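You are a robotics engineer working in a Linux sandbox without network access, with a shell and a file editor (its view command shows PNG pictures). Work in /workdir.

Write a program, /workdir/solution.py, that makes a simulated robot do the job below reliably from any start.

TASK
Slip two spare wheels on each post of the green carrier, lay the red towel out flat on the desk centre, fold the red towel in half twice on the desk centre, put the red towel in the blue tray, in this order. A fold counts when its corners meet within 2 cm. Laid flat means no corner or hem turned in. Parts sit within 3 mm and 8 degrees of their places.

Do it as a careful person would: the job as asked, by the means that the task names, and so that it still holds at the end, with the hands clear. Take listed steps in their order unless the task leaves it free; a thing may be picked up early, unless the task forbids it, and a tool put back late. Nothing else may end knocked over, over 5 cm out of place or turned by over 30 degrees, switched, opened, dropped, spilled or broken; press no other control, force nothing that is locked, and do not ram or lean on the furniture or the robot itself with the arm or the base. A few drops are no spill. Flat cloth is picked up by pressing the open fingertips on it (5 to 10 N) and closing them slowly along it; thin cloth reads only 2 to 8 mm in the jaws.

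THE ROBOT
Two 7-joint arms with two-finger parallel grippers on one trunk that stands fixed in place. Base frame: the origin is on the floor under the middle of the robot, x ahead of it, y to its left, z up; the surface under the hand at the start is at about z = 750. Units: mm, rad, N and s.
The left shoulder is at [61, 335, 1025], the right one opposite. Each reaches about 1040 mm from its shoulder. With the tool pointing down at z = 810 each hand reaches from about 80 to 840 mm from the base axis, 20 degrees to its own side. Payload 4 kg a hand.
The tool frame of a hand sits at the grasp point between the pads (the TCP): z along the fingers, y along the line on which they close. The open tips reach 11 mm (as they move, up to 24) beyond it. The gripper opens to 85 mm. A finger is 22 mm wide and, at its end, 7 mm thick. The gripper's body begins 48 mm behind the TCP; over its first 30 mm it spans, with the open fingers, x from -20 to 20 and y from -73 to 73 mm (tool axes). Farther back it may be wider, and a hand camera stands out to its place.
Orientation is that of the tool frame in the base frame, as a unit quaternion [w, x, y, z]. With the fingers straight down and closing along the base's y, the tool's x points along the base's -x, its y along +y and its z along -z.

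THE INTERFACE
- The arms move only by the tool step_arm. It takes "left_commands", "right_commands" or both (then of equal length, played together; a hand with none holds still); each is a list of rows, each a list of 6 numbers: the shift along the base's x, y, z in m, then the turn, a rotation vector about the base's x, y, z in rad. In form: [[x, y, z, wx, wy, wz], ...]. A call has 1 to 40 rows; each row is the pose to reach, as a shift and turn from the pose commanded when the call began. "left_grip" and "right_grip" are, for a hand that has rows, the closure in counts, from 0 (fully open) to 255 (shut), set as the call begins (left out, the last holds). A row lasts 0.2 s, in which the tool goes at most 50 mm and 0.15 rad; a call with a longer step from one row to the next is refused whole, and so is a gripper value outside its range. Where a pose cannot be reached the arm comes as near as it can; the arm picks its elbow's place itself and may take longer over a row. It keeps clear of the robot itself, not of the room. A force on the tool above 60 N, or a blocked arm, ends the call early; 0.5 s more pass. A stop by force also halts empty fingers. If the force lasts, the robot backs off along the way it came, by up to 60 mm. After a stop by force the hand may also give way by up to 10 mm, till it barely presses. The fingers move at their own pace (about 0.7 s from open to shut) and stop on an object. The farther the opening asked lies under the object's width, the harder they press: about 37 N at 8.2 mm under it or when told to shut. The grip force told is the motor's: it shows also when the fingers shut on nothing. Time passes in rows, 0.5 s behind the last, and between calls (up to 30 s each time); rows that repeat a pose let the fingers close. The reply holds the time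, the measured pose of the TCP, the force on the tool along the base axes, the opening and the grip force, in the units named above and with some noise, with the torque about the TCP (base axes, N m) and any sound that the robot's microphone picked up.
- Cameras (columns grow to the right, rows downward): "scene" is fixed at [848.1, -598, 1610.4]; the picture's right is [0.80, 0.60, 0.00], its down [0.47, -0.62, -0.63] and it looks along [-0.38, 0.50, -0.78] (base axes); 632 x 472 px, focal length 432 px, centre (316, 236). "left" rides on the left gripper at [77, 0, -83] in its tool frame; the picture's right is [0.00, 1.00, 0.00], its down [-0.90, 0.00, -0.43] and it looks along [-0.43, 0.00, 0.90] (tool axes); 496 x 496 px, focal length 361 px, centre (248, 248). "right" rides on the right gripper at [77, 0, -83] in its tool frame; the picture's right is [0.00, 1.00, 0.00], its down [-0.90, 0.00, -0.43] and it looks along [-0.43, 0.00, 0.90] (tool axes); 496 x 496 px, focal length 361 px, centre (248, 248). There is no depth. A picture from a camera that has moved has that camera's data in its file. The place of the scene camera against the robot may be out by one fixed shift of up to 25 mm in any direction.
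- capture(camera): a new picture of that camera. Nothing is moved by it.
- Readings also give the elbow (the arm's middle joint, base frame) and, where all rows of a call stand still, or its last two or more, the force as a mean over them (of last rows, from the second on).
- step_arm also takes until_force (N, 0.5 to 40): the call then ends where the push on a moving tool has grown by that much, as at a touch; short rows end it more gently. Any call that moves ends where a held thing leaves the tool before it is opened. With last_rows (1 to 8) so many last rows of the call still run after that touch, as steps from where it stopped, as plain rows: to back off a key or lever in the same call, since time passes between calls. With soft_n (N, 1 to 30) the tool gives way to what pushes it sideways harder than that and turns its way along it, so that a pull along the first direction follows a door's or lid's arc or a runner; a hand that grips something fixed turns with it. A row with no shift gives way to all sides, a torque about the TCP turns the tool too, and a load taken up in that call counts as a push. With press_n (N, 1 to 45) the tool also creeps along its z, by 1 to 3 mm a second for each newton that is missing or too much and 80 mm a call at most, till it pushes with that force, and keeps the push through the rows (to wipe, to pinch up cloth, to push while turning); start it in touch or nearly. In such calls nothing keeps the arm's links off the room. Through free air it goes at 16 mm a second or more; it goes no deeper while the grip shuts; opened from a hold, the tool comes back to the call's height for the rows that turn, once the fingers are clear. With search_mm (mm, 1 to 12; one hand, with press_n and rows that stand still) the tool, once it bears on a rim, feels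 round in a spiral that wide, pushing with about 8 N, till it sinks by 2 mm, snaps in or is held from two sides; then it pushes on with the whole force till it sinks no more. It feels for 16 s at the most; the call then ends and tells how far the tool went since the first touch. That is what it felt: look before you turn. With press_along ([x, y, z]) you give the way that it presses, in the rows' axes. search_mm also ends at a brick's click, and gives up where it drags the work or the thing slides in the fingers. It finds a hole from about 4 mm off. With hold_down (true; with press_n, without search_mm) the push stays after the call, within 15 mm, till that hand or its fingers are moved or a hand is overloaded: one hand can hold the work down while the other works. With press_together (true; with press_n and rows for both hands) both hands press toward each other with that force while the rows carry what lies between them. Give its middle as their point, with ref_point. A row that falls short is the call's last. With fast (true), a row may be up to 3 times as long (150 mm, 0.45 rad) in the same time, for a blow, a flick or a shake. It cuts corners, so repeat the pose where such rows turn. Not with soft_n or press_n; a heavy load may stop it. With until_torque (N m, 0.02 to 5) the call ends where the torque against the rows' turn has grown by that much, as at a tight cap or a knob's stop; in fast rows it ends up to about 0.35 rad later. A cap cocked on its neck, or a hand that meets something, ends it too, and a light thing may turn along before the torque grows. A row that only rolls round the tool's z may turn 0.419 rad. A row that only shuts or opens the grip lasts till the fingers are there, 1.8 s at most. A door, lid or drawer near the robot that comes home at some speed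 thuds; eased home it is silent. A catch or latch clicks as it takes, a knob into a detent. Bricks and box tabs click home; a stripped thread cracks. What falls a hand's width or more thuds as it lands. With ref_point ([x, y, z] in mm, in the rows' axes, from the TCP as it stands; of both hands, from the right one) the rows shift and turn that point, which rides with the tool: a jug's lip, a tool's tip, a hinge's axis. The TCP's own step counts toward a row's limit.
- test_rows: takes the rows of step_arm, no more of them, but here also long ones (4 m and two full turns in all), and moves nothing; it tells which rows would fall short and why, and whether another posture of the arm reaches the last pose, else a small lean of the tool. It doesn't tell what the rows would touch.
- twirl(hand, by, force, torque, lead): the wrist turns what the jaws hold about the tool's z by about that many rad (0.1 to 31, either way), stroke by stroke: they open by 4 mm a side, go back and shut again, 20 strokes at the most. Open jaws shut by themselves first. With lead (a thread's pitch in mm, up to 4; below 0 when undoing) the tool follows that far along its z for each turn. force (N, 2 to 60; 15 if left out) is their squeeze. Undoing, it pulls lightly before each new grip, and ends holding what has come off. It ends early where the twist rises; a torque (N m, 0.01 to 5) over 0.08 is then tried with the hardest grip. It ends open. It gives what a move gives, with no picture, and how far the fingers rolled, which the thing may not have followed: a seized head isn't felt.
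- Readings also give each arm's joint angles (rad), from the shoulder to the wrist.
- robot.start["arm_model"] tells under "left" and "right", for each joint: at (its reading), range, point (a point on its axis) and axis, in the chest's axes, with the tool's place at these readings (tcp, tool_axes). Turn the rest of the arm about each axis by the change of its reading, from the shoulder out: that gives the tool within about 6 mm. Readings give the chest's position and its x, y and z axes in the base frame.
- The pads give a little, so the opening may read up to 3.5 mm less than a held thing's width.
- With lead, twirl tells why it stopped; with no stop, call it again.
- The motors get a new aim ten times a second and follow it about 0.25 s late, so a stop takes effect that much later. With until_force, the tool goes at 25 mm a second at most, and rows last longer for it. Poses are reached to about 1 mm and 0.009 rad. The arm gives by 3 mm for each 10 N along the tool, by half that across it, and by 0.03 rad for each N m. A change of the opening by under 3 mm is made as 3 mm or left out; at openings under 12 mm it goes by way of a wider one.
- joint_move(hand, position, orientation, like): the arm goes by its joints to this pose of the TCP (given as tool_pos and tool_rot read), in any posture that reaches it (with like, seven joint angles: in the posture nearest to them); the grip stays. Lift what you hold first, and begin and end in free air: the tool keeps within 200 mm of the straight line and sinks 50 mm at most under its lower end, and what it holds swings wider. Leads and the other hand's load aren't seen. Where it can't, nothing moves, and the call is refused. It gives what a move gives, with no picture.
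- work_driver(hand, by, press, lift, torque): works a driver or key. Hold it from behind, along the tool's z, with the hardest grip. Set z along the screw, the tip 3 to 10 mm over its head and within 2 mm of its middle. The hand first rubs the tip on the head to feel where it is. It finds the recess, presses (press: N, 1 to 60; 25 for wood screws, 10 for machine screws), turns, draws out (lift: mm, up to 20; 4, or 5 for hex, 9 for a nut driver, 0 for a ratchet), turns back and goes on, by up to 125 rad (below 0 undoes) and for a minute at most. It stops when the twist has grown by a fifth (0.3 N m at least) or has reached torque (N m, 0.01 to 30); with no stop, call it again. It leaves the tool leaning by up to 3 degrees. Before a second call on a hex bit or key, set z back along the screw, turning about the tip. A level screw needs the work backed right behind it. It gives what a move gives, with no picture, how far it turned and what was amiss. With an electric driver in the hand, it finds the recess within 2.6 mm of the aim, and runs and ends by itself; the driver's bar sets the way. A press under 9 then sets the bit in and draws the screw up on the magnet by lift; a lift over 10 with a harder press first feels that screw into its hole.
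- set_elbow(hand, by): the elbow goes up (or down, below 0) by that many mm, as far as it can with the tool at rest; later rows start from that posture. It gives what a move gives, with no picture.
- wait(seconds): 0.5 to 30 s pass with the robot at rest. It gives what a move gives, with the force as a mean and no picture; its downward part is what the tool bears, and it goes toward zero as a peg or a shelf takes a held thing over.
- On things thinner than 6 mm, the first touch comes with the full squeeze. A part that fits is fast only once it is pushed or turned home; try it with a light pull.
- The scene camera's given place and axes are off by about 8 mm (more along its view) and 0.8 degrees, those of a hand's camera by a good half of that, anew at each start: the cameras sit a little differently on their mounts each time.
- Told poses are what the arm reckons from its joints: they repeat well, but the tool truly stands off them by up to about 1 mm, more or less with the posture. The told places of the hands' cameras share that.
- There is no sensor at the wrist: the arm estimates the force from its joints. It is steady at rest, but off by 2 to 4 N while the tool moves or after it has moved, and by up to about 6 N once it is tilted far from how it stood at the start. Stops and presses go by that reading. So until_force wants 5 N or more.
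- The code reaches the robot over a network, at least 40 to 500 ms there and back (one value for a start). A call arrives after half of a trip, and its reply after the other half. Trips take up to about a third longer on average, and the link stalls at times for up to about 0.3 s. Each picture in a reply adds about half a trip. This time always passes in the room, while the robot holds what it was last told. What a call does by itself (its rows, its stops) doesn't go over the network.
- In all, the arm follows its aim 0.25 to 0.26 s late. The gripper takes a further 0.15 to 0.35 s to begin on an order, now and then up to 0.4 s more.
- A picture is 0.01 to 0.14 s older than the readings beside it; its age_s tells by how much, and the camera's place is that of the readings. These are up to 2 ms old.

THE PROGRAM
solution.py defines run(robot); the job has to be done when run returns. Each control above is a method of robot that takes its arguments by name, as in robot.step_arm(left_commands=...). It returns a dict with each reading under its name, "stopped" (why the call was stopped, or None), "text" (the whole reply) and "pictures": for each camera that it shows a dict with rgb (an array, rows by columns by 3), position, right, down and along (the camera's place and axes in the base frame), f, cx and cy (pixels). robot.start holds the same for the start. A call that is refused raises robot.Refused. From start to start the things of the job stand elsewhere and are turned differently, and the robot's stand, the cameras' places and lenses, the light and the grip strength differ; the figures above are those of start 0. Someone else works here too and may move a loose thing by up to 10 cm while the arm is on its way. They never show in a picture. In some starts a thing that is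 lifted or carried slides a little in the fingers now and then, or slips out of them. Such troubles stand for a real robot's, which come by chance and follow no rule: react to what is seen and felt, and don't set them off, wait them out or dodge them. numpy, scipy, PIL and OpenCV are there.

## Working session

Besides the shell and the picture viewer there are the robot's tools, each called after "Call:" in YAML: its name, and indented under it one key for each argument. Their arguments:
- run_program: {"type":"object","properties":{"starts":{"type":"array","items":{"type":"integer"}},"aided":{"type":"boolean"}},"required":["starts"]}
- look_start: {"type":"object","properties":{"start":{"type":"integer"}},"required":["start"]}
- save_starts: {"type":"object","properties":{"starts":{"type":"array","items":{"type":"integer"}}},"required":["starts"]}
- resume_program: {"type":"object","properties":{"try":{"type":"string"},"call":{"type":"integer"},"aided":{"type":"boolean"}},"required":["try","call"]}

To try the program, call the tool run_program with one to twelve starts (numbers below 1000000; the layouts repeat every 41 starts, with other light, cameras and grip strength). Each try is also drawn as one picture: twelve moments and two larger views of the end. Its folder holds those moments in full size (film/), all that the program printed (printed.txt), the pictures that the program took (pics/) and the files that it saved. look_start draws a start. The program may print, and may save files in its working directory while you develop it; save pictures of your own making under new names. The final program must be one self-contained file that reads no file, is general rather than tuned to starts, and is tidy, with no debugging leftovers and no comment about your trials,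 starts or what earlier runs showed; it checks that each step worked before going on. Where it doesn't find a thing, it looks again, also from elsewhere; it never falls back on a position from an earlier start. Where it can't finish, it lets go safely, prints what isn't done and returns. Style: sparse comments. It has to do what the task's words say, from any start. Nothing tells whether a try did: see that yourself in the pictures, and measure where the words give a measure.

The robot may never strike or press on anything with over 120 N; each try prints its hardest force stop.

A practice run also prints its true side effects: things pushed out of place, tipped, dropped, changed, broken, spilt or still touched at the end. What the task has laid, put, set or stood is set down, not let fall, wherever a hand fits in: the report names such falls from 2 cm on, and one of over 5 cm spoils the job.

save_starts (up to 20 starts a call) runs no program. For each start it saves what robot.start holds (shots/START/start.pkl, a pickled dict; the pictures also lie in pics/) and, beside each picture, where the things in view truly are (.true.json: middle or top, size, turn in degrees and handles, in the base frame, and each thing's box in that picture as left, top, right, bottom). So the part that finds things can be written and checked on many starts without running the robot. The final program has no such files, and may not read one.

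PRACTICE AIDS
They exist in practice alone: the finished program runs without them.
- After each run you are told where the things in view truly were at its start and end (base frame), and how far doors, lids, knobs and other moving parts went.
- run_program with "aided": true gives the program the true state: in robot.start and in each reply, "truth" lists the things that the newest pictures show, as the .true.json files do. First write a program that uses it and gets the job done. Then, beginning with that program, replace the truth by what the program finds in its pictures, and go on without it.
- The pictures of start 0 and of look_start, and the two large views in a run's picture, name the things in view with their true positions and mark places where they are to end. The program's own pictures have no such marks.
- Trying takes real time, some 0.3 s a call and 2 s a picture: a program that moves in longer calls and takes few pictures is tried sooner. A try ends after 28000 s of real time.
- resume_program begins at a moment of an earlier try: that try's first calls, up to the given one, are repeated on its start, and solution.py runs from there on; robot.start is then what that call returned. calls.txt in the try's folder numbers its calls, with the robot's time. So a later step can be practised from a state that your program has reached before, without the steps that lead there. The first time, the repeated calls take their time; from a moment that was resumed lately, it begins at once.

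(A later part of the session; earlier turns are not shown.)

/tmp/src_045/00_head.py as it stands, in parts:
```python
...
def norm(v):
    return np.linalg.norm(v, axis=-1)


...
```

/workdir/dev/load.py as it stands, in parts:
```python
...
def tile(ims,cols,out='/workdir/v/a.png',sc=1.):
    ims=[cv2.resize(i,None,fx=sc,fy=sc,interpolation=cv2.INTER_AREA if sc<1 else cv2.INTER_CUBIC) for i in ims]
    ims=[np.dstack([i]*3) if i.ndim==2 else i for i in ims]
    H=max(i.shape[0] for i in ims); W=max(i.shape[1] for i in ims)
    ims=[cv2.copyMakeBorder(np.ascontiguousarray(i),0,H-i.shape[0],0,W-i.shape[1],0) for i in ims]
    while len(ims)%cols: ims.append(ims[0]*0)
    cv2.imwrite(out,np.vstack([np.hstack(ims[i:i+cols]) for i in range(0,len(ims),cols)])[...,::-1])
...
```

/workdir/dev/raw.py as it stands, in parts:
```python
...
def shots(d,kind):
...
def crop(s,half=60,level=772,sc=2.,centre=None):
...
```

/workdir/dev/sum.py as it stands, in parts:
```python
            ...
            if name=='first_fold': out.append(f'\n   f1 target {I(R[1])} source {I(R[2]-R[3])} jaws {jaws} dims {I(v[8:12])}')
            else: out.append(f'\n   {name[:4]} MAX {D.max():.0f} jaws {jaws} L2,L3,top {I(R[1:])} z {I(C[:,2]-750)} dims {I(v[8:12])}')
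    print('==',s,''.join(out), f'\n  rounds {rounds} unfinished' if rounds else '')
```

Call:
run_program:
  starts: [9,10,11,12,13,14,15,16,17,18,19,20]
  aided: true

```text
start 9: the program ran to its end; ended at 874 s after 419 calls; force stops 0; side effects: none; picture: runs/051_start9/film.png
truly, at the start (base frame, mm): green wheel carrier middle [640.0, -365.0, 789.0], turned -90.0 degrees; white-rimmed spare wheel middle [461.0, -278.0, 767.0], turned -160.0 degrees; white-rimmed spare wheel middle [476.0, -356.0, 768.0], turned -104.0 degrees; white-rimmed spare wheel middle [560.0, -296.0, 768.0], turned 11.0 degrees; white-rimmed spare wheel middle [568.0, -422.0, 768.0], turned 83.0 degrees; red towel middle [616.0, 38.0, 770.0], its own corners [[614.0, 59.0, 753.0], [543.0, -52.0, 760.0], [749.0, 36.0, 753.0], [520.0, 137.0, 762.0]], 28% lying open; desk centre top [615.0, -40.0, 750.0], turned -90.0 degrees; pit tray top [551.0, 281.0, 754.0], turned -95.0 degrees; small plywood board middle [565.0, -365.0, 753.0], turned -90.0 degrees; wheel nut middle [715.0, -465.0, 780.0], turned -70.0 degrees; wheel nut middle [715.0, -510.0, 780.0], turned -120.0 degrees; hub carrier middle [718.0, -464.0, 766.0], turned -70.0 degrees; hub carrier middle [717.0, -512.0, 766.0], turned -120.0 degrees; model shock absorber middle [716.0, -565.0, 757.0], turned -90.0 degrees; drive shaft middle [778.0, -390.0, 753.0], turned -94.0 degrees; shock absorber rod middle [742.0, -565.0, 757.0], slid to -0.0 (shut 0.0, open 11.0)
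truly, at the end (base frame, mm): green wheel carrier middle [640.0, -365.0, 789.0], turned -90.0 degrees; white-rimmed spare wheel middle [461.0, -278.0, 767.0], turned -160.0 degrees; white-rimmed spare wheel middle [476.0, -356.0, 768.0], turned -104.0 degrees; white-rimmed spare wheel middle [560.0, -296.0, 768.0], turned 11.0 degrees; white-rimmed spare wheel middle [568.0, -422.0, 768.0], turned 83.0 degrees; red towel middle [557.0, 281.0, 769.0], its own corners [[657.0, 335.0, 757.0], [652.0, 309.0, 776.0], [658.0, 317.0, 770.0], [652.0, 324.0, 765.0]], 26% lying open; desk centre top [615.0, -40.0, 750.0], turned -90.0 degrees; pit tray top [551.0, 281.0, 754.0], turned -95.0 degrees; blue tray middle [551.0, 281.0, 765.0], turned -95.0 degrees; small screwdriver middle [785.0, 314.0, 758.0], turned 7.0 degrees; 3 mm silver hex key middle [762.0, 359.0, 751.0], turned -10.0 degrees; art brush middle [800.0, 458.0, 755.0], turned -1.0 degrees; art brush middle [815.0, 430.0, 755.0], turned 2.0 degrees; steel parts dish middle [870.0, 370.0, 760.0], turned -90.0 degrees; small plywood board middle [565.0, -365.0, 753.0], turned -90.0 degrees; 2 mm black hex key middle [850.0, 75.0, 751.0], turned -102.0 degrees
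truly, parts that move: shock absorber rod slides from 0 (shut) to 11 (open) mm: -0 at the start, -0 to -0 on the way, -0 at the end; tester switch slides from 0 (shut) to 10 (open) mm: 0 at the start, 0 to 0 on the way, 0 at the end; parts scale tare button slides from 0 (shut) to 2 (open) mm: -0 at the start, -0 to -0 on the way, -0 at the end; right suspension arm turns from 0 (shut) to 22 (open) degrees: -0 at the start, -0 to -0 on the way, -0 at the end
END 874.1

start 10: the program ran to its end; ended at 804 s after 343 calls; force stops 0; side effects: none; picture: runs/051_start10/film.png
truly, at the start (base frame, mm): green wheel carrier middle [730.0, -283.0, 789.0], turned -98.0 degrees; white-rimmed spare wheel middle [578.0, -213.0, 768.0], turned 69.0 degrees; white-rimmed spare wheel middle [572.0, -332.0, 768.0], turned 162.0 degrees; white-rimmed spare wheel middle [652.0, -217.0, 768.0], turned 81.0 degrees; white-rimmed spare wheel middle [650.0, -315.0, 768.0], turned -98.0 degrees; red towel middle [718.0, 65.0, 773.0], its own corners [[699.0, 120.0, 753.0], [621.0, 9.0, 755.0], [796.0, 54.0, 753.0], [655.0, 170.0, 753.0]], 24% lying open; desk centre top [715.0, 60.0, 750.0], turned -90.0 degrees; pit tray top [642.0, 421.0, 754.0], turned -89.0 degrees; small plywood board middle [656.0, -273.0, 753.0], turned -98.0 degrees
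truly, at the end (base frame, mm): green wheel carrier middle [730.0, -283.0, 789.0], turned -98.0 degrees; white-rimmed spare wheel middle [578.0, -213.0, 768.0], turned 69.0 degrees; white-rimmed spare wheel middle [572.0, -332.0, 768.0], turned 162.0 degrees; white-rimmed spare wheel middle [652.0, -217.0, 768.0], turned 81.0 degrees; white-rimmed spare wheel middle [650.0, -315.0, 768.0], turned -98.0 degrees; red towel middle [665.0, 56.0, 756.0], its own corners [[763.0, -82.0, 757.0], [752.0, 196.0, 755.0], [756.0, 194.0, 766.0], [766.0, -63.0, 768.0]], 51% lying open; desk centre top [715.0, 60.0, 750.0], turned -90.0 degrees; pit tray top [642.0, 422.0, 754.0], turned -88.0 degrees; small plywood board middle [656.0, -273.0, 753.0], turned -98.0 degrees; gearbox cover middle [988.0, -82.0, 761.0], turned 176.0 degrees; drive shaft middle [878.0, -290.0, 753.0], turned -94.0 degrees; drive shaft middle [900.0, -290.0, 753.0], turned -84.0 degrees; hub carrier middle [818.0, -364.0, 766.0], turned -70.0 degrees; model rear wing middle [990.0, -300.0, 781.0], turned -6.0 degrees; right suspension arm middle [1092.0, 119.0, 779.0], turned to -0.0 degrees (shut 0.0, open 22.0)
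truly, parts that move: shock absorber rod slides from 0 (shut) to 11 (open) mm: -0 at the start, -0 to -0 on the way, -0 at the end; right suspension arm turns from 0 (shut) to 22 (open) degrees: -0 at the start, -0 to -0 on the way, -0 at the end; parts scale tare button slides from 0 (shut) to 2 (open) mm: -0 at the start, -0 to -0 on the way, -0 at the end; pinion shaft turns from 0 (shut) to 360 (open) degrees: -0 at the start, -0 to -0 on the way, -0 at the end; crown gear turns from 0 (shut) to 360 (open) degrees: -0 at the start, -0 to -0 on the way, -0 at the end; left suspension arm turns from 0 (shut) to 22 (open) degrees: -0 at the start, -0 to -0 on the way, -0 at the end
END 803.5

start 11: the program ran to its end; ended at 626 s after 304 calls; force stops 0; side effects: none; picture: runs/051_start11/film.png
truly, at the start (base frame, mm): green wheel carrier middle [769.0, -214.0, 788.0], turned 79.0 degrees; white-rimmed spare wheel middle [561.0, -197.0, 768.0], turned -163.0 degrees; white-rimmed spare wheel middle [622.0, -340.0, 768.0], turned 87.0 degrees; white-rimmed spare wheel middle [545.0, -314.0, 766.0], turned -134.0 degrees; white-rimmed spare wheel middle [710.0, -351.0, 767.0], turned -69.0 degrees; red towel middle [713.0, 117.0, 769.0], its own corners [[699.0, 169.0, 753.0], [611.0, 73.0, 757.0], [826.0, 41.0, 753.0], [675.0, 247.0, 773.0]], 27% lying open; desk centre top [715.0, 60.0, 750.0], turned -90.0 degrees; pit tray top [650.0, 399.0, 754.0], turned -87.0 degrees; small plywood board middle [665.0, -265.0, 753.0], turned -90.0 degrees
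truly, at the end (base frame, mm): green wheel carrier middle [769.0, -214.0, 788.0], turned 79.0 degrees; white-rimmed spare wheel middle [561.0, -197.0, 768.0], turned -163.0 degrees; white-rimmed spare wheel middle [622.0, -340.0, 768.0], turned 87.0 degrees; white-rimmed spare wheel middle [545.0, -314.0, 766.0], turned -134.0 degrees; white-rimmed spare wheel middle [710.0, -351.0, 767.0], turned -69.0 degrees; red towel middle [653.0, 78.0, 757.0], its own corners [[764.0, 208.0, 753.0], [751.0, -66.0, 757.0], [751.0, -40.0, 768.0], [727.0, 210.0, 760.0]], 52% lying open; desk centre top [715.0, 60.0, 750.0], turned -90.0 degrees; pit tray top [650.0, 399.0, 754.0], turned -87.0 degrees; blue tray middle [650.0, 399.0, 765.0], turned -87.0 degrees
truly, parts that move: shock absorber rod slides from 0 (shut) to 11 (open) mm: -0 at the start, -0 to -0 on the way, -0 at the end
END 625.5

start 12: the program ran to its end; ended at 737 s after 310 calls; force stops 0; side effects: none; picture: runs/051_start12/film.png
truly, at the start (base frame, mm): green wheel carrier middle [663.0, -210.0, 788.0], turned -113.0 degrees; white-rimmed spare wheel middle [449.0, -178.0, 766.0], turned 155.0 degrees; white-rimmed spare wheel middle [462.0, -277.0, 768.0], turned 83.0 degrees; white-rimmed spare wheel middle [563.0, -189.0, 768.0], turned 41.0 degrees; white-rimmed spare wheel middle [555.0, -304.0, 768.0], turned -96.0 degrees; red towel middle [605.0, 78.0, 769.0], its own corners [[599.0, 122.0, 753.0], [493.0, 63.0, 760.0], [683.0, -40.0, 753.0], [662.0, 216.0, 753.0]], 32% lying open; desk centre top [615.0, 60.0, 750.0], turned -90.0 degrees; pit tray top [554.0, 423.0, 754.0], turned -86.0 degrees; small plywood board middle [559.0, -262.0, 753.0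], turned -96.0 degrees; blue tray middle [554.0, 423.0, 765.0], turned -86.0 degrees
truly, at the end (base frame, mm): green wheel carrier middle [663.0, -210.0, 788.0], turned -113.0 degrees; white-rimmed spare wheel middle [449.0, -178.0, 766.0], turned 155.0 degrees; white-rimmed spare wheel middle [462.0, -277.0, 768.0], turned 83.0 degrees; white-rimmed spare wheel middle [563.0, -189.0, 768.0], turned 41.0 degrees; white-rimmed spare wheel middle [555.0, -304.0, 768.0], turned -96.0 degrees; red towel middle [663.0, 122.0, 755.0], its own corners [[759.0, 177.0, 753.0], [531.0, 316.0, 753.0], [540.0, -75.0, 753.0], [800.0, -58.0, 760.0]], 87% lying open; desk centre top [615.0, 60.0, 750.0], turned -90.0 degrees; pit tray top [554.0, 423.0, 754.0], turned -86.0 degrees; blue tray middle [554.0, 423.0, 765.0], turned -86.0 degrees
truly, parts that move: tester knob turns from 0 (shut) to 135 (open) degrees: 45 at the start, 45 to 45 on the way, 45 at the end; right suspension arm turns from 0 (shut) to 22 (open) degrees: -0 at the start, -0 to -0 on the way, -0 at the end; parts scale tare button slides from 0 (shut) to 2 (open) mm: -0 at the start, -0 to -0 on the way, -0 at the end; pinion shaft turns from 0 (shut) to 360 (open) degrees: -0 at the start, -0 to -0 on the way, -0 at the end
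Not done: time
END 736.2

start 13: the program ran to its end; ended at 763 s after 343 calls; force stops 0; side effects: none; picture: runs/051_start13/film.png
truly, at the start (base frame, mm): green wheel carrier middle [769.0, -297.0, 788.0], turned 112.0 degrees; white-rimmed spare wheel middle [567.0, -321.0, 767.0], turned -154.0 degrees; white-rimmed spare wheel middle [611.0, -387.0, 768.0], turned -84.0 degrees; white-rimmed spare wheel middle [680.0, -295.0, 768.0], turned -84.0 degrees; white-rimmed spare wheel middle [700.0, -425.0, 766.0], turned 30.0 degrees; red towel middle [754.0, -16.0, 768.0], its own corners [[733.0, 6.0, 753.0], [670.0, -90.0, 756.0], [893.0, -48.0, 753.0], [710.0, 134.0, 753.0]], 34% lying open; desk centre top [715.0, -40.0, 750.0], turned -90.0 degrees; pit tray top [647.0, 303.0, 754.0], turned -89.0 degrees; small plywood board middle [684.0, -337.0, 753.0], turned -84.0 degrees; blue tray middle [647.0, 303.0, 765.0], turned -89.0 degrees
truly, at the end (base frame, mm): green wheel carrier middle [769.0, -297.0, 788.0], turned 112.0 degrees; white-rimmed spare wheel middle [567.0, -321.0, 767.0], turned -154.0 degrees; white-rimmed spare wheel middle [611.0, -387.0, 768.0], turned -84.0 degrees; white-rimmed spare wheel middle [680.0, -295.0, 768.0], turned -84.0 degrees; white-rimmed spare wheel middle [700.0, -425.0, 766.0], turned 30.0 degrees; red towel middle [710.0, -37.0, 767.0], its own corners [[650.0, 31.0, 753.0], [541.0, -17.0, 763.0], [913.0, -2.0, 765.0], [664.0, -1.0, 772.0]], 31% lying open; desk centre top [715.0, -40.0, 750.0], turned -90.0 degrees; pit tray top [647.0, 302.0, 754.0], turned -89.0 degrees; blue tray middle [647.0, 302.0, 765.0], turned -89.0 degrees; instruction sheet middle [635.0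, 700.0, 750.0], its own corners [[523.0, 762.0, 750.0], [538.0, 615.0, 750.0], [747.0, 637.0, 750.0], [732.0, 784.0, 750.0]], 100% lying open
truly, parts that move: tester knob turns from 0 (shut) to 135 (open) degrees: 45 at the start, 45 to 45 on the way, 45 at the end; right suspension arm turns from 0 (shut) to 22 (open) degrees: -0 at the start, -0 to -0 on the way, -0 at the end; pinion shaft turns from 0 (shut) to 360 (open) degrees: -0 at the start, -0 to -0 on the way, -0 at the end; parts scale tare button slides from 0 (shut) to 2 (open) mm: -0 at the start, -0 to -0 on the way, -0 at the end
Not done: time
END 762.1

start 14: the program ran to its end; ended at 870 s after 456 calls; force stops 0; side effects: none; picture: runs/051_start14/film.png
truly, at the start (base frame, mm): green wheel carrier middle [609.0, -335.0, 789.0], turned -88.0 degrees; white-rimmed spare wheel middle [419.0, -287.0, 767.0], turned 102.0 degrees; white-rimmed spare wheel middle [465.0, -424.0, 767.0], turned -58.0 degrees; white-rimmed spare wheel middle [533.0, -295.0, 768.0], turned -88.0 degrees; white-rimmed spare wheel middle [536.0, -379.0, 768.0], turned -88.0 degrees; red towel middle [526.0, -107.0, 774.0], its own corners [[524.0, -92.0, 753.0], [466.0, -201.0, 759.0], [598.0, -111.0, 781.0], [421.0, 4.0, 753.0]], 27% lying open; desk centre top [565.0, -40.0, 750.0], turned -90.0 degrees; pit tray top [495.0, 305.0, 754.0], turned -93.0 degrees; small plywood board middle [534.0, -337.0, 753.0], turned -88.0 degrees; wheel nut middle [665.0, -465.0, 780.0], turned -70.0 degrees; wheel nut middle [665.0, -510.0, 780.0], turned -120.0 degrees; hub carrier middle [668.0, -464.0, 766.0], turned -70.0 degrees; hub carrier middle [667.0, -511.0, 766.0], turned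 -120.0 degrees; drive shaft middle [728.0, -390.0, 753.0], turned -94.0 degrees; model shock absorber middle [667.0, -565.0, 757.0], turned -90.0 degrees; shock absorber rod middle [692.0, -565.0, 757.0], slid to -0.0 (shut 0.0, open 11.0)
truly, at the end (base frame, mm): green wheel carrier middle [609.0, -335.0, 789.0], turned -88.0 degrees; white-rimmed spare wheel middle [419.0, -287.0, 767.0], turned 102.0 degrees; white-rimmed spare wheel middle [465.0, -424.0, 767.0], turned -58.0 degrees; white-rimmed spare wheel middle [533.0, -295.0, 768.0], turned -88.0 degrees; white-rimmed spare wheel middle [536.0, -379.0, 768.0], turned -88.0 degrees; red towel middle [503.0, 316.0, 774.0], its own corners [[602.0, 337.0, 764.0], [592.0, 335.0, 761.0], [592.0, 326.0, 759.0], [602.0, 322.0, 776.0]], 23% lying open; desk centre top [565.0, -40.0, 750.0], turned -90.0 degrees; blue tray middle [495.0, 305.0, 765.0], turned -93.0 degrees; small screwdriver middle [735.0, 314.0, 758.0], turned 7.0 degrees; 3 mm silver hex key middle [712.0, 359.0, 751.0], turned -10.0 degrees; art brush middle [750.0, 458.0, 755.0], turned -1.0 degrees; art brush middle [765.0, 430.0, 755.0], turned 2.0 degrees; steel parts dish middle [820.0, 370.0, 760.0], turned -90.0 degrees; small plywood board middle [534.0, -337.0, 753.0], turned -88.0 degrees; 2 mm black hex key middle [800.0, 75.0, 751.0], turned -102.0 degrees; hub carrier middle [668.0, -464.0, 766.0], turned -70.0 degrees
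truly, parts that move: shock absorber rod slides from 0 (shut) to 11 (open) mm: -0 at the start, -0 to -0 on the way, -0 at the end; right suspension arm turns from 0 (shut) to 22 (open) degrees: -0 at the start, -0 to -0 on the way, -0 at the end; parts scale tare button slides from 0 (shut) to 2 (open) mm: -0 at the start, -0 to -0 on the way, -0 at the end
END 869.7

start 15: the program ran to its end; ended at 665 s after 299 calls; force stops 0; side effects: none; picture: runs/051_start15/film.png
truly, at the start (base frame, mm): green wheel carrier middle [675.0, -245.0, 787.0], turned -176.0 degrees; white-rimmed spare wheel middle [493.0, -205.0, 768.0], turned 81.0 degrees; white-rimmed spare wheel middle [466.0, -285.0, 768.0], turned -139.0 degrees; white-rimmed spare wheel middle [565.0, -173.0, 768.0], turned -90.0 degrees; white-rimmed spare wheel middle [550.0, -301.0, 767.0], turned 27.0 degrees; red towel middle [662.0, 90.0, 769.0], its own corners [[650.0, 129.0, 753.0], [571.0, 28.0, 753.0], [760.0, 6.0, 753.0], [652.0, 234.0, 753.0]], 30% lying open; desk centre top [615.0, 110.0, 750.0], turned -90.0 degrees; pit tray top [546.0, 437.0, 754.0], turned -92.0 degrees; small plywood board middle [565.0, -215.0, 753.0], turned -90.0 degrees; wheel nut middle [715.0, -315.0, 780.0], turned -70.0 degrees; wheel nut middle [715.0, -360.0, 780.0], turned -120.0 degrees; hub carrier middle [718.0, -314.0, 766.0], turned -70.0 degrees; hub carrier middle [717.0, -362.0, 766.0], turned -120.0 degrees; drive shaft middle [778.0, -240.0, 753.0], turned -94.0 degrees; model shock absorber middle [717.0, -415.0, 757.0], turned -90.0 degrees; blue tray middle [546.0, 437.0, 765.0], turned -92.0 degrees
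truly, at the end (base frame, mm): green wheel carrier middle [675.0, -245.0, 787.0], turned -176.0 degrees; white-rimmed spare wheel middle [493.0, -205.0, 768.0], turned 81.0 degrees; white-rimmed spare wheel middle [466.0, -285.0, 768.0], turned -139.0 degrees; white-rimmed spare wheel middle [565.0, -173.0, 768.0], turned -90.0 degrees; white-rimmed spare wheel middle [550.0, -301.0, 767.0], turned 27.0 degrees; red towel middle [567.0, 456.0, 768.0], its own corners [[668.0, 486.0, 780.0], [654.0, 518.0, 758.0], [658.0, 510.0, 762.0], [662.0, 517.0, 768.0]], 26% lying open; desk centre top [615.0, 110.0, 750.0], turned -90.0 degrees; pit tray top [546.0, 437.0, 754.0], turned -92.0 degrees; blue tray middle [546.0, 437.0, 765.0], turned -92.0 degrees; small screwdriver middle [786.0, 464.0, 758.0], turned 7.0 degrees; 3 mm silver hex key middle [762.0, 509.0, 751.0], turned -10.0 degrees; art brush middle [800.0, 608.0, 755.0], turned -1.0 degrees; art brush middle [815.0, 580.0, 755.0], turned 2.0 degrees; steel parts dish middle [870.0, 520.0, 760.0], turned -90.0 degrees; thread lock tube middle [879.0, 388.0, 756.0], turned 39.0 degrees; parts scale middle [815.0, 750.0, 759.0], turned -90.0 degrees
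truly, parts that move: shock absorber rod slides from 0 (shut) to 11 (open) mm: -0 at the start, -0 to -0 on the way, -0 at the end; right suspension arm turns from 0 (shut) to 22 (open) degrees: -0 at the start, -0 to -0 on the way, -0 at the end; crown gear turns from 0 (shut) to 360 (open) degrees: -0 at the start, -0 to -0 on the way, -0 at the end; parts scale tare button slides from 0 (shut) to 2 (open) mm: -0 at the start, -0 to -0 on the way, -0 at the end
END 664.1

start 16: the program ran to its end; ended at 607 s after 266 calls; force stops 0; side effects: none; picture: runs/051_start16/film.png
truly, at the start (base frame, mm): green wheel carrier middle [752.0, -170.0, 789.0], turned -80.0 degrees; white-rimmed spare wheel middle [594.0, -154.0, 768.0], turned -80.0 degrees; white-rimmed spare wheel middle [613.0, -248.0, 768.0], turned 47.0 degrees; white-rimmed spare wheel middle [671.0, -141.0, 768.0], turned -80.0 degrees; white-rimmed spare wheel middle [685.0, -224.0, 768.0], turned -80.0 degrees; red towel middle [703.0, 147.0, 767.0], its own corners [[679.0, 179.0, 753.0], [599.0, 86.0, 756.0], [817.0, 55.0, 753.0], [756.0, 318.0, 753.0]], 36% lying open; desk centre top [715.0, 110.0, 750.0], turned -90.0 degrees; pit tray top [650.0, 422.0, 754.0], turned -87.0 degrees; small plywood board middle [678.0, -182.0, 753.0], turned -80.0 degrees; wheel nut middle [815.0, -315.0, 780.0], turned -70.0 degrees; hub carrier middle [818.0, -314.0, 766.0], turned -70.0 degrees; wheel nut middle [815.0, -360.0, 780.0], turned -120.0 degrees
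truly, at the end (base frame, mm): green wheel carrier middle [752.0, -170.0, 789.0], turned -80.0 degrees; white-rimmed spare wheel middle [594.0, -154.0, 768.0], turned -80.0 degrees; white-rimmed spare wheel middle [613.0, -248.0, 768.0], turned 47.0 degrees; white-rimmed spare wheel middle [671.0, -141.0, 768.0], turned -80.0 degrees; white-rimmed spare wheel middle [685.0, -224.0, 768.0], turned -80.0 degrees; red towel middle [680.0, 238.0, 764.0], its own corners [[779.0, 303.0, 761.0], [769.0, 302.0, 757.0], [772.0, 297.0, 753.0], [774.0, 293.0, 772.0]], 26% lying open; desk centre top [715.0, 110.0, 750.0], turned -90.0 degrees; pit tray top [649.0, 422.0, 754.0], turned -87.0 degrees; blue tray middle [649.0, 422.0, 765.0], turned -87.0 degrees; 2 mm black hex key middle [950.0, 225.0, 751.0], turned -102.0 degrees; small screwdriver middle [886.0, 464.0, 758.0], turned 7.0 degrees; white cap middle [960.0, 411.0, 758.0], turned 39.0 degrees; thread lock tube middle [979.0, 388.0, 756.0], turned 39.0 degrees; 3 mm silver hex key middle [862.0, 509.0, 751.0], turned -10.0 degrees; drive cup middle [1054.0, 282.0, 756.0], turned 47.0 degrees; cocktail stick middle [1023.0, 392.0, 751.0], turned -18.0 degrees
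truly, parts that move: shock absorber rod slides from 0 (shut) to 11 (open) mm: -0 at the start, -0 to -0 on the way, -0 at the end; right suspension arm turns from 0 (shut) to 22 (open) degrees: -0 at the start, -0 to -0 on the way, -0 at the end; parts scale tare button slides from 0 (shut) to 2 (open) mm: -0 at the start, -0 to -0 on the way, -0 at the end; pinion shaft turns from 0 (shut) to 360 (open) degrees: -0 at the start, -0 to -0 on the way, -0 at the end; crown gear turns from 0 (shut) to 360 (open) degrees: -0 at the start, -0 to -0 on the way, -0 at the end
END 607.3

start 17: the program ran to its end; ended at 813 s after 382 calls; force stops 0; side effects: none; picture: runs/051_start17/film.png
truly, at the start (base frame, mm): green wheel carrier middle [738.0, -264.0, 789.0], turned -89.0 degrees; white-rimmed spare wheel middle [556.0, -266.0, 768.0], turned -11.0 degrees; white-rimmed spare wheel middle [586.0, -349.0, 768.0], turned 177.0 degrees; white-rimmed spare wheel middle [670.0, -233.0, 768.0], turned 4.0 degrees; white-rimmed spare wheel middle [664.0, -307.0, 768.0], turned -89.0 degrees; red towel middle [731.0, 33.0, 769.0], its own corners [[712.0, 57.0, 753.0], [637.0, -39.0, 756.0], [836.0, 14.0, 753.0], [696.0, 174.0, 753.0]], 29% lying open; desk centre top [715.0, 60.0, 750.0], turned -90.0 degrees; pit tray top [653.0, 320.0, 754.0], turned -91.0 degrees
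truly, at the end (base frame, mm): green wheel carrier middle [738.0, -264.0, 789.0], turned -89.0 degrees; white-rimmed spare wheel middle [556.0, -266.0, 768.0], turned -11.0 degrees; white-rimmed spare wheel middle [586.0, -349.0, 768.0], turned 177.0 degrees; white-rimmed spare wheel middle [670.0, -233.0, 768.0], turned 4.0 degrees; white-rimmed spare wheel middle [664.0, -307.0, 768.0], turned -89.0 degrees; red towel middle [668.0, 337.0, 771.0], its own corners [[761.0, 397.0, 757.0], [764.0, 384.0, 777.0], [754.0, 412.0, 769.0], [758.0, 395.0, 763.0]], 23% lying open; desk centre top [715.0, 60.0, 750.0], turned -90.0 degrees; pit tray top [652.0, 320.0, 754.0], turned -91.0 degrees; blue tray middle [652.0, 320.0, 765.0], turned -91.0 degrees; small screwdriver middle [885.0, 414.0, 758.0], turned 7.0 degrees; 3 mm silver hex key middle [862.0, 459.0, 751.0], turned -10.0 degrees; art brush middle [915.0, 530.0, 755.0], turned 2.0 degrees; art brush middle [900.0, 558.0, 755.0], turned -1.0 degrees; parts scale tare button middle [829.0, 645.0, 769.0], slid to -0.0 (shut 0.0, open 2.0); steel parts dish middle [970.0, 470.0, 760.0], turned -90.0 degrees; thread lock tube middle [979.0, 338.0, 756.0], turned 39.0 degrees
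truly, parts that move: tester knob turns from 0 (shut) to 135 (open) degrees: 45 at the start, 45 to 45 on the way, 45 at the end; shock absorber rod slides from 0 (shut) to 11 (open) mm: -0 at the start, -0 to -0 on the way, -0 at the end; right suspension arm turns from 0 (shut) to 22 (open) degrees: -0 at the start, -0 to -0 on the way, -0 at the end; parts scale tare button slides from 0 (shut) to 2 (open) mm: -0 at the start, -0 to -0 on the way, -0 at the end
END 812.3

start 18: the program ran to its end; ended at 769 s after 391 calls; force stops 0; side effects: none; picture: runs/051_start18/film.png
truly, at the start (base frame, mm): green wheel carrier middle [713.0, -185.0, 788.0], turned -111.0 degrees; white-rimmed spare wheel middle [507.0, -128.0, 767.0], turned 71.0 degrees; white-rimmed spare wheel middle [495.0, -266.0, 766.0], turned 12.0 degrees; white-rimmed spare wheel middle [615.0, -173.0, 768.0], turned -90.0 degrees; white-rimmed spare wheel middle [615.0, -257.0, 768.0], turned -90.0 degrees; red towel middle [725.0, 73.0, 770.0], its own corners [[714.0, 119.0, 753.0], [620.0, 29.0, 756.0], [845.0, 0.0, 753.0], [695.0, 206.0, 776.0]], 28% lying open; desk centre top [665.0, 110.0, 750.0], turned -90.0 degrees; pit tray top [600.0, 435.0, 754.0], turned -94.0 degrees; small plywood board middle [615.0, -215.0, 753.0], turned -90.0 degrees
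truly, at the end (base frame, mm): green wheel carrier middle [713.0, -185.0, 788.0], turned -111.0 degrees; white-rimmed spare wheel middle [507.0, -128.0, 767.0], turned 71.0 degrees; white-rimmed spare wheel middle [495.0, -266.0, 766.0], turned 12.0 degrees; white-rimmed spare wheel middle [615.0, -173.0, 768.0], turned -90.0 degrees; white-rimmed spare wheel middle [615.0, -257.0, 768.0], turned -90.0 degrees; red towel middle [614.0, 458.0, 771.0], its own corners [[704.0, 480.0, 807.0], [697.0, 482.0, 757.0], [708.0, 490.0, 765.0], [708.0, 506.0, 757.0]], 23% lying open; desk centre top [665.0, 110.0, 750.0], turned -90.0 degrees; pit tray top [600.0, 435.0, 754.0], turned -94.0 degrees; blue tray middle [600.0, 435.0, 765.0], turned -94.0 degrees; small screwdriver middle [836.0, 464.0, 758.0], turned 7.0 degrees; 3 mm silver hex key middle [812.0, 509.0, 751.0], turned -10.0 degrees; art brush middle [850.0, 608.0, 755.0], turned -1.0 degrees; art brush middle [865.0, 580.0, 755.0], turned 2.0 degrees; steel parts dish middle [920.0, 520.0, 760.0], turned -90.0 degrees; white cap middle [910.0, 411.0, 758.0], turned 39.0 degrees; thread lock tube middle [929.0, 388.0, 756.0], turned 39.0 degrees
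truly, parts that move: shock absorber rod slides from 0 (shut) to 11 (open) mm: -0 at the start, -0 to -0 on the way, -0 at the end; tester knob turns from 0 (shut) to 135 (open) degrees: 45 at the start, 45 to 45 on the way, 45 at the end; right suspension arm turns from 0 (shut) to 22 (open) degrees: -0 at the start, -0 to -0 on the way, -0 at the end; parts scale tare button slides from 0 (shut) to 2 (open) mm: -0 at the start, -0 to -0 on the way, -0 at the end; pinion shaft turns from 0 (shut) to 360 (open) degrees: -0 at the start, -0 to -0 on the way, -0 at the end; crown gear turns from 0 (shut) to 360 (open) degrees: -0 at the start, -0 to -0 on the way, -0 at the end
END 769.2

start 19: the program ran to its end; ended at 751 s after 365 calls; force stops 0; side effects: none; picture: runs/051_start19/film.png
truly, at the start (base frame, mm): green wheel carrier middle [724.0, -284.0, 787.0], turned -63.0 degrees; white-rimmed spare wheel middle [534.0, -290.0, 768.0], turned 77.0 degrees; white-rimmed spare wheel middle [537.0, -357.0, 768.0], turned -90.0 degrees; white-rimmed spare wheel middle [615.0, -273.0, 768.0], turned -90.0 degrees; white-rimmed spare wheel middle [611.0, -394.0, 768.0], turned 167.0 degrees; red towel middle [718.0, -9.0, 769.0], its own corners [[714.0, 24.0, 753.0], [604.0, -32.0, 756.0], [787.0, -124.0, 753.0], [735.0, 128.0, 768.0]], 28% lying open; desk centre top [665.0, 10.0, 750.0], turned -90.0 degrees; pit tray top [610.0, 321.0, 754.0], turned -91.0 degrees; small plywood board middle [615.0, -315.0, 753.0], turned -90.0 degrees
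truly, at the end (base frame, mm): green wheel carrier middle [724.0, -284.0, 787.0], turned -63.0 degrees; white-rimmed spare wheel middle [534.0, -290.0, 768.0], turned 77.0 degrees; white-rimmed spare wheel middle [537.0, -357.0, 768.0], turned -90.0 degrees; white-rimmed spare wheel middle [615.0, -273.0, 768.0], turned -90.0 degrees; white-rimmed spare wheel middle [611.0, -394.0, 768.0], turned 167.0 degrees; red towel middle [618.0, 322.0, 767.0], its own corners [[714.0, 390.0, 757.0], [708.0, 353.0, 777.0], [712.0, 375.0, 773.0], [707.0, 383.0, 768.0]], 27% lying open; desk centre top [665.0, 10.0, 750.0], turned -90.0 degrees; pit tray top [611.0, 321.0, 754.0], turned -91.0 degrees; blue tray middle [611.0, 321.0, 765.0], turned -91.0 degrees; small screwdriver middle [836.0, 364.0, 758.0], turned 7.0 degrees; 3 mm silver hex key middle [812.0, 409.0, 751.0], turned -10.0 degrees; art brush middle [850.0, 508.0, 755.0], turned -1.0 degrees; art brush middle [865.0, 480.0, 755.0], turned 2.0 degrees; steel parts dish middle [920.0, 420.0, 760.0], turned -90.0 degrees; small plywood board middle [615.0, -315.0, 753.0], turned -90.0 degrees
truly, parts that move: right suspension arm turns from 0 (shut) to 22 (open) degrees: -0 at the start, -0 to -0 on the way, -0 at the end; parts scale tare button slides from 0 (shut) to 2 (open) mm: -0 at the start, -0 to -0 on the way, -0 at the end; pinion shaft turns from 0 (shut) to 360 (open) degrees: -0 at the start, -0 to -0 on the way, -0 at the end; crown gear turns from 0 (shut) to 360 (open) degrees: -0 at the start, -0 to -0 on the way, -0 at the end
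END 751.0

start 20: the program ran to its end; ended at 670 s after 302 calls; force stops 0; side effects: none; picture: runs/051_start20/film.png
truly, at the start (base frame, mm): green wheel carrier middle [590.0, -365.0, 789.0], turned -90.0 degrees; white-rimmed spare wheel middle [437.0, -273.0, 766.0], turned 27.0 degrees; white-rimmed spare wheel middle [435.0, -361.0, 768.0], turned -163.0 degrees; white-rimmed spare wheel middle [515.0, -323.0, 768.0], turned -90.0 degrees; white-rimmed spare wheel middle [515.0, -407.0, 768.0], turned -90.0 degrees; red towel middle [555.0, -120.0, 774.0], its own corners [[547.0, -73.0, 753.0], [459.0, -168.0, 759.0], [641.0, -149.0, 753.0], [499.0, -20.0, 753.0]], 23% lying open; desk centre top [565.0, -40.0, 750.0], turned -90.0 degrees; pit tray top [506.0, 293.0, 754.0], turned -88.0 degrees; small plywood board middle [515.0, -365.0, 753.0], turned -90.0 degrees; wheel nut middle [665.0, -465.0, 780.0], turned -70.0 degrees; wheel nut middle [665.0, -510.0, 780.0], turned -120.0 degrees; hub carrier middle [668.0, -464.0, 766.0], turned -70.0 degrees; hub carrier middle [667.0, -512.0, 766.0], turned -120.0 degrees; model shock absorber middle [666.0, -565.0, 757.0], turned -90.0 degrees; shock absorber rod middle [692.0, -565.0, 757.0], slid to -0.0 (shut 0.0, open 11.0); model shock absorber middle [666.0, -600.0, 757.0], turned -90.0 degrees
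truly, at the end (base frame, mm): green wheel carrier middle [590.0, -365.0, 789.0], turned -90.0 degrees; white-rimmed spare wheel middle [437.0, -273.0, 766.0], turned 27.0 degrees; white-rimmed spare wheel middle [435.0, -361.0, 768.0], turned -163.0 degrees; white-rimmed spare wheel middle [515.0, -323.0, 768.0], turned -90.0 degrees; white-rimmed spare wheel middle [515.0, -407.0, 768.0], turned -90.0 degrees; red towel middle [593.0, 21.0, 762.0], its own corners [[688.0, 85.0, 772.0], [685.0, 78.0, 753.0], [688.0, 74.0, 757.0], [686.0, 100.0, 754.0]], 28% lying open; pit tray top [506.0, 294.0, 754.0], turned -88.0 degrees; 2 mm black hex key middle [800.0, 75.0, 751.0], turned -102.0 degrees; small screwdriver middle [735.0, 314.0, 758.0], turned 7.0 degrees; black screw middle [853.0, -3.0, 752.0], turned 130.0 degrees; white cap middle [810.0, 261.0, 758.0], turned 39.0 degrees; thread lock tube middle [829.0, 238.0, 756.0], turned 39.0 degrees; black screw middle [850.0, -17.0, 752.0], turned 176.0 degrees; blue tray middle [506.0, 294.0, 765.0], turned -88.0 degrees; black screw middle [850.0, -40.0, 752.0], turned 176.0 degrees; drive cup middle [904.0, 132.0, 756.0], turned 47.0 degrees
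truly, parts that move: shock absorber rod slides from 0 (shut) to 11 (open) mm: -0 at the start, -0 to -0 on the way, -0 at the end; tester knob turns from 0 (shut) to 135 (open) degrees: 45 at the start, 45 to 45 on the way, 45 at the end; right suspension arm turns from 0 (shut) to 22 (open) degrees: -0 at the start, -0 to -0 on the way, -0 at the end; pinion shaft turns from 0 (shut) to 360 (open) degrees: -0 at the start, -0 to -0 on the way, -0 at the end; crown gear turns from 0 (shut) to 360 (open) degrees: -0 at the start, -0 to -0 on the way, -0 at the end; parts scale tare button slides from 0 (shut) to 2 (open) mm: -0 at the start, -0 to -0 on the way, -0 at the end
END 669.3
```

```bash
cd /workdir; python dev/sum.py 051 2>&1 | grep -v SHORT | sed -e 's/L2,L3,top //' -e 's/unanchor: /u/; s/anchor: /a/; s/pitch: /p/; s/b: /b/' -e 's/target //; s/source //' | uniq | python -c "
import sys,re
s=sys.stdin.read(); s=re.sub(r'\n  (\{[^\n]*?\})',r'\n  \1',s); s=re.sub(r'\}\s*\n   stow',r'} ',s); s=re.sub(r'(stow|\}|seco)([^\n]*) dims \[[^\]]*\]',r'\1\2',s); print(s)" | cut -c1-130
```

```text
== 9  rounds 22
   f1 [-6,-10] [4,15] jaws 4 5 dims [196,200,277,272]
   seco MAX 10 jaws 7 8 [[-5,-4],[3,-4],[0,-10]] z [3,9,15,29]
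  {a0, u1, p18, b60}  MAX 75 jaws 14 [[47,55],[53,52],[55,42]] z [7,7,12,19]
   stow MAX 74 jaws 14 [[47,54],[53,52],[54,41]] z [7,7,12,19] : fold let go rounds 2222222222
   f1 [-5,-7] [6,19] jaws 5 4 dims [185,183,278,273]
   seco MAX 14 jaws 8 8 [[-7,-4],[2,-7],[-4,-13]] z [3,9,19,24]
  {a0, u0, p18, b52}  MAX 15 jaws 16 [[-4,-5],[1,-9],[-5,-14]] z [7,14,21,26]
  {a1, u1, p18, b60}  MAX 26 jaws 18 [[-2,-12],[5,-17],[1,-26]] z [7,15,20,26] 
== 10  rounds 22
   f1 [3,1] [7,9] jaws 4 4 dims [186,185,279,270]
   seco MAX 15 jaws 7 9 [[4,1],[4,11],[-2,-3]] z [3,9,15,27]
  {a0, u1, p18, b60}  MAX 16 jaws 18 [[-3,5],[-2,7],[-5,-9]] z [7,14,20,26]
  {a1, u1, p0, b52}  MAX 25 jaws 16 [[6,-22],[-6,-3],[-2,-25]] z [7,12,13,29]
  {a1, u1, p18, b60}  MAX 50 jaws 20 [[8,-19],[4,-15],[15,-47]] z [7,12,21,32]
   f1 [4,-2] [4,19] jaws 4 4 dims [188,186,279,275]
 : not reached {left: ([-28.22,  49.38,  61.02]), right: ([-1.47,  6.04, 47.22])}
   second_fold False jaws 4 4 
== 11  rounds 222
   f1 [2,-2] [7,13] jaws 4 4 dims [198,201,279,271]
   seco MAX 18 jaws 7 9 [[1,-1],[4,6],[1,-12]] z [3,9,14,30] : fold let go rounds 2222l2222
   f1 [-37,2] [0,26] jaws 3 4 dims [212,181,279,268] 
== 12  rounds 222
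   f1 [-1,-6] [3,17] jaws 4 4 dims [186,184,278,273]
   seco MAX 14 jaws 6 9 [[-2,-3],[5,9],[1,2]] z [3,9,15,28]
  {a1, u1, p18, b60}  MAX 14 jaws 18 [[-8,2],[6,3],[-3,1]] z [7,15,21,31]
  {a0, u1, p18, b60}  MAX 16 jaws 18 [[-8,-4],[8,-5],[-1,-8]] z [7,15,20,28]
  {a0, u1, p0, b52}  MAX 35 jaws 14 [[7,-28],[22,-27],[18,-30]] z [7,11,13,24]
   stow MAX 34 jaws 14 [[6,-28],[22,-26],[17,-29]] z [7,11,13,24]
 : not reached {left: ([-169.62,  256.72,  170.43]), right: ([-29.04, 140.13, 322.33])} 
  rounds l22222 unfinished
== 13  rounds 22
   f1 [-6,-1] [6,18] jaws 4 4 dims [184,185,280,280]
   seco MAX 99 jaws 6 8 [[-7,4],[-2,15],[-17,-83]] z [3,8,12,29] : fold let go rounds 2l222
   f1 [-3,4] [8,9] jaws 4 4 dims [187,184,279,268]
   seco MAX 25 jaws 6 8 [[-1,5],[4,25],[-8,14]] z [3,8,10,29]
  {a0, u0, p0, b52}  MAX 26 jaws 16 [[-2,9],[4,26],[-7,18]] z [12,10,7,23]
  rounds l222 unfinished
== 14  rounds 22222222
   f1 [-1,-5] [5,16] jaws 4 4 dims [197,202,279,273]
   seco MAX 17 jaws 7 9 [[-2,-4],[0,5],[-1,-12]] z [4,9,15,28] rounds 222
   f1 [-4,1] [-3,12] jaws 4 4 dims [196,198,281,275]
   seco MAX 12 jaws 8 10 [[-3,2],[2,7],[-3,-4]] z [3,8,13,29]
  {a1, u1, p18, b52}  MAX 8 jaws 20 [[-5,6],[-1,8],[-2,2]] z [9,11,17,29]
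   stow MAX 8 jaws 20 [[-4,6],[-1,8],[-2,2]] z [9,11,17,29]
  {a0, u1, p18, b60}  MAX 12 jaws 24 [[-4,6],[4,4],[3,-3]] z [8,13,19,30]
   stow MAX 12 jaws 24 [[-4,6],[4,3],[3,-3]] z [8,13,19,30]
  {a0, u1, p18, b52}  MAX 20 jaws 26 [[-4,6],[4,6],[9,-9]] z [8,12,17,30]
   stow MAX 19 jaws 26 [[-4,6],[4,6],[9,-9]] z [8,12,17,30]
  {a1, u1, p18, b60}  MAX 25 jaws 26 [[-2,4],[5,4],[14,-15]] z [8,12,17,29]
   stow MAX 25 jaws 26 [[-2,4],[5,4],[14,-15]] z [8,12,17,29]
  {a0, u1, p0, b60}  MAX 18 jaws 22 [[-3,9],[5,12],[11,-3]] z [9,11,14,26]
   stow MAX 18 jaws 22 [[-3,9],[5,12],[11,-3]] z [9,11,14,26] 
== 15  rounds 22
   first_fold False jaws 2 4 rounds 2
   f1 [-25,2] [2,23] jaws 3 4 dims [205,185,282,274]
   seco MAX 36 jaws 6 8 [[-26,3],[9,-2],[8,-2]] z [3,8,6,20] rounds 222
   f1 [0,0] [-1,14] jaws 5 4 dims [186,183,278,272]
   seco MAX 16 jaws 7 8 [[1,0],[6,4],[4,-12]] z [3,8,14,20]
  {a1, u1, p18, b60}  MAX 23 jaws 17 [[2,-7],[6,-2],[8,-21]] z [9,13,20,21]
  {a0, u1, p18, b52}  MAX 35 jaws 18 [[4,-8],[8,-1],[15,-32]] z [8,12,18,30] 
== 16  rounds 2
   f1 [0,2] [0,9] jaws 4 4 dims [197,201,280,271]
   seco MAX 18 jaws 7 8 [[0,2],[1,18],[0,0]] z [3,8,11,30]
  {a0, u1, p18, b60}  MAX 18 jaws 18 [[0,2],[4,18],[3,2]] z [10,18,10,57]
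   stow MAX 18 jaws 18 [[0,2],[4,18],[3,2]] z [10,18,10,57]
  {a0, u1, p0, b52}  MAX 56 jaws 20 [[4,19],[4,56],[16,31]] z [7,7,7,43]
   stow MAX 56 jaws 20 [[4,19],[4,56],[15,31]] z [7,7,7,43]
   f1 [-4,3] [-1,11] jaws 4 4 dims [193,193,283,275]
   seco MAX 14 jaws 6 10 [[-2,5],[8,12],[-3,4]] z [3,8,11,20]
  {a1, u1, p0, b60}  False jaws 13 
== 17  rounds 2222222
   f1 [1,-3] [3,9] jaws 4 4 dims [186,186,281,273]
   seco MAX 18 jaws 7 6 [[1,-1],[5,16],[-3,0]] z [3,9,10,30]
  {a0, u1, p0, b52}  MAX 80 jaws 14 [[56,-3],[64,15],[78,18]] z [7,14,7,50]
   stow MAX 80 jaws 14 [[56,-3],[64,15],[78,19]] z [7,14,7,50] rounds l2222
   f1 [-1,-3] [2,12] jaws 4 4 dims [186,185,280,272]
   seco MAX 17 jaws 12 7 [[1,0],[2,11],[-4,-5]] z [3,10,20,26]
  {a0, u0, p0, b60}  MAX 30 jaws 20 [[-3,-2],[-6,15],[2,-13]] z [7,13,19,27] 
== 18  rounds 22
   f1 [0,-3] [6,17] jaws 4 4 dims [185,186,279,270]
   seco MAX 15 jaws 8 9 [[1,-2],[1,6],[-4,-8]] z [3,9,22,27]
  {a0, u0, p18, b60}  MAX 23 jaws 15 [[-16,-11],[-15,-1],[-20,-13]] z [21,17,27,38]
   stow MAX 24 jaws 15 [[-16,-11],[-15,-1],[-20,-12]] z [21,17,27,38]
  {a0, u1, p18, b60}  MAX 63 jaws 17 [[37,-46],[44,-41],[40,-49]] z [7,9,14,21]
   stow MAX 63 jaws 17 [[37,-46],[44,-42],[40,-50]] z [7,9,14,21]
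   f1 [-1,1] [2,5] jaws 4 5 dims [187,185,279,273]
   seco MAX 25 jaws 7 8 [[3,2],[2,25],[-5,12]] z [3,8,9,20]
  {a0, u0, p18, b60}  MAX 24 jaws 20 [[12,2],[12,21],[8,9]] z [7,13,9,23]
  {a0, u1, p18, b52}  MAX 26 jaws 20 [[10,8],[8,24],[7,-2]] z [7,15,7,57]
   stow MAX 26 jaws 20 [[10,8],[7,24],[7,-2]] z [7,15,7,57] 
== 19  rounds 22
   f1 [-4,-2] [4,17] jaws 4 5 dims [184,185,280,278]
   seco MAX 16 jaws 7 8 [[-5,1],[-4,0],[-9,-13]] z [3,9,21,28]
  {a0, u1, p18, b60}  MAX 21 jaws 16 [[-14,6],[-13,5],[-20,-7]] z [7,13,20,28]
  {a0, u1, p0, b52}  MAX 33 jaws 18 [[-16,2],[-15,4],[-29,-16]] z [7,13,18,49]
   stow MAX 32 jaws 18 [[-16,2],[-15,4],[-28,-16]] z [7,13,18,49] rounds l2l22
   f1 [-4,-1] [0,13] jaws 4 5 dims [184,183,280,274]
   seco MAX 14 jaws 6 8 [[-2,0],[1,7],[-3,-6]] z [3,10,16,28]
  {a0, u0, p18, b52}  MAX 18 jaws 16 [[-7,-1],[-3,-1],[-6,-17]] z [7,17,23,26]
  {a0, u1, p0, b60}  MAX 38 jaws 18 [[-6,-8],[-1,-15],[-3,-37]] z [7,18,23,27] 
== 20  rounds 22
   f1 [0,0] [4,12] jaws 4 4 dims [187,185,279,273]
   seco MAX 16 jaws 7 9 [[0,0],[1,7],[-5,-9]] z [3,9,19,25]
  {a0, u1, p18, b52}  MAX 17 jaws 16 [[-2,10],[-2,15],[-14,4]] z [7,12,17,26]
  {a0, u1, p0, b52}  MAX 17 jaws 22 [[0,7],[0,17],[-3,7]] z [9,11,11,35]
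   stow MAX 17 jaws 22 [[0,7],[0,17],[-3,7]] z [9,11,11,35]
  {a1, u1, p18, b52}  MAX 27 jaws 23 [[2,9],[1,18],[9,-8]] z [7,10,13,45]
   stow MAX 27 jaws 23 [[2,9],[1,18],[9,-8]] z [7,10,13,45] rounds 222
   f1 [3,-4] [-1,10] jaws 4 4 dims [188,185,281,273]
   seco MAX 26 jaws 7 9 [[3,-4],[1,22],[3,7]] z [3,7,4,22] 
```

```bash
cd /workdir/dev; python - <<'EOF'
from raw import *
S=[s for d in (9,10,12,15,17,18,19,20) for s in shots(f'051_start{d}','closeup tray')]
print(len(S))
ims=[]
for s in S[:24]:
    C=s['C']; im=crop(s,68,sc=1.6,centre=np.median(C[:,:2],0)-[38,30]@s['A']); cv2.putText(im,'%.0f'%norm(C[:,None,:2]-C[:,:2]).max(),(180,14),0,.5,(0,0,0),1); ims.append(im)
tile(ims,6)
EOF
```

```text
24
```

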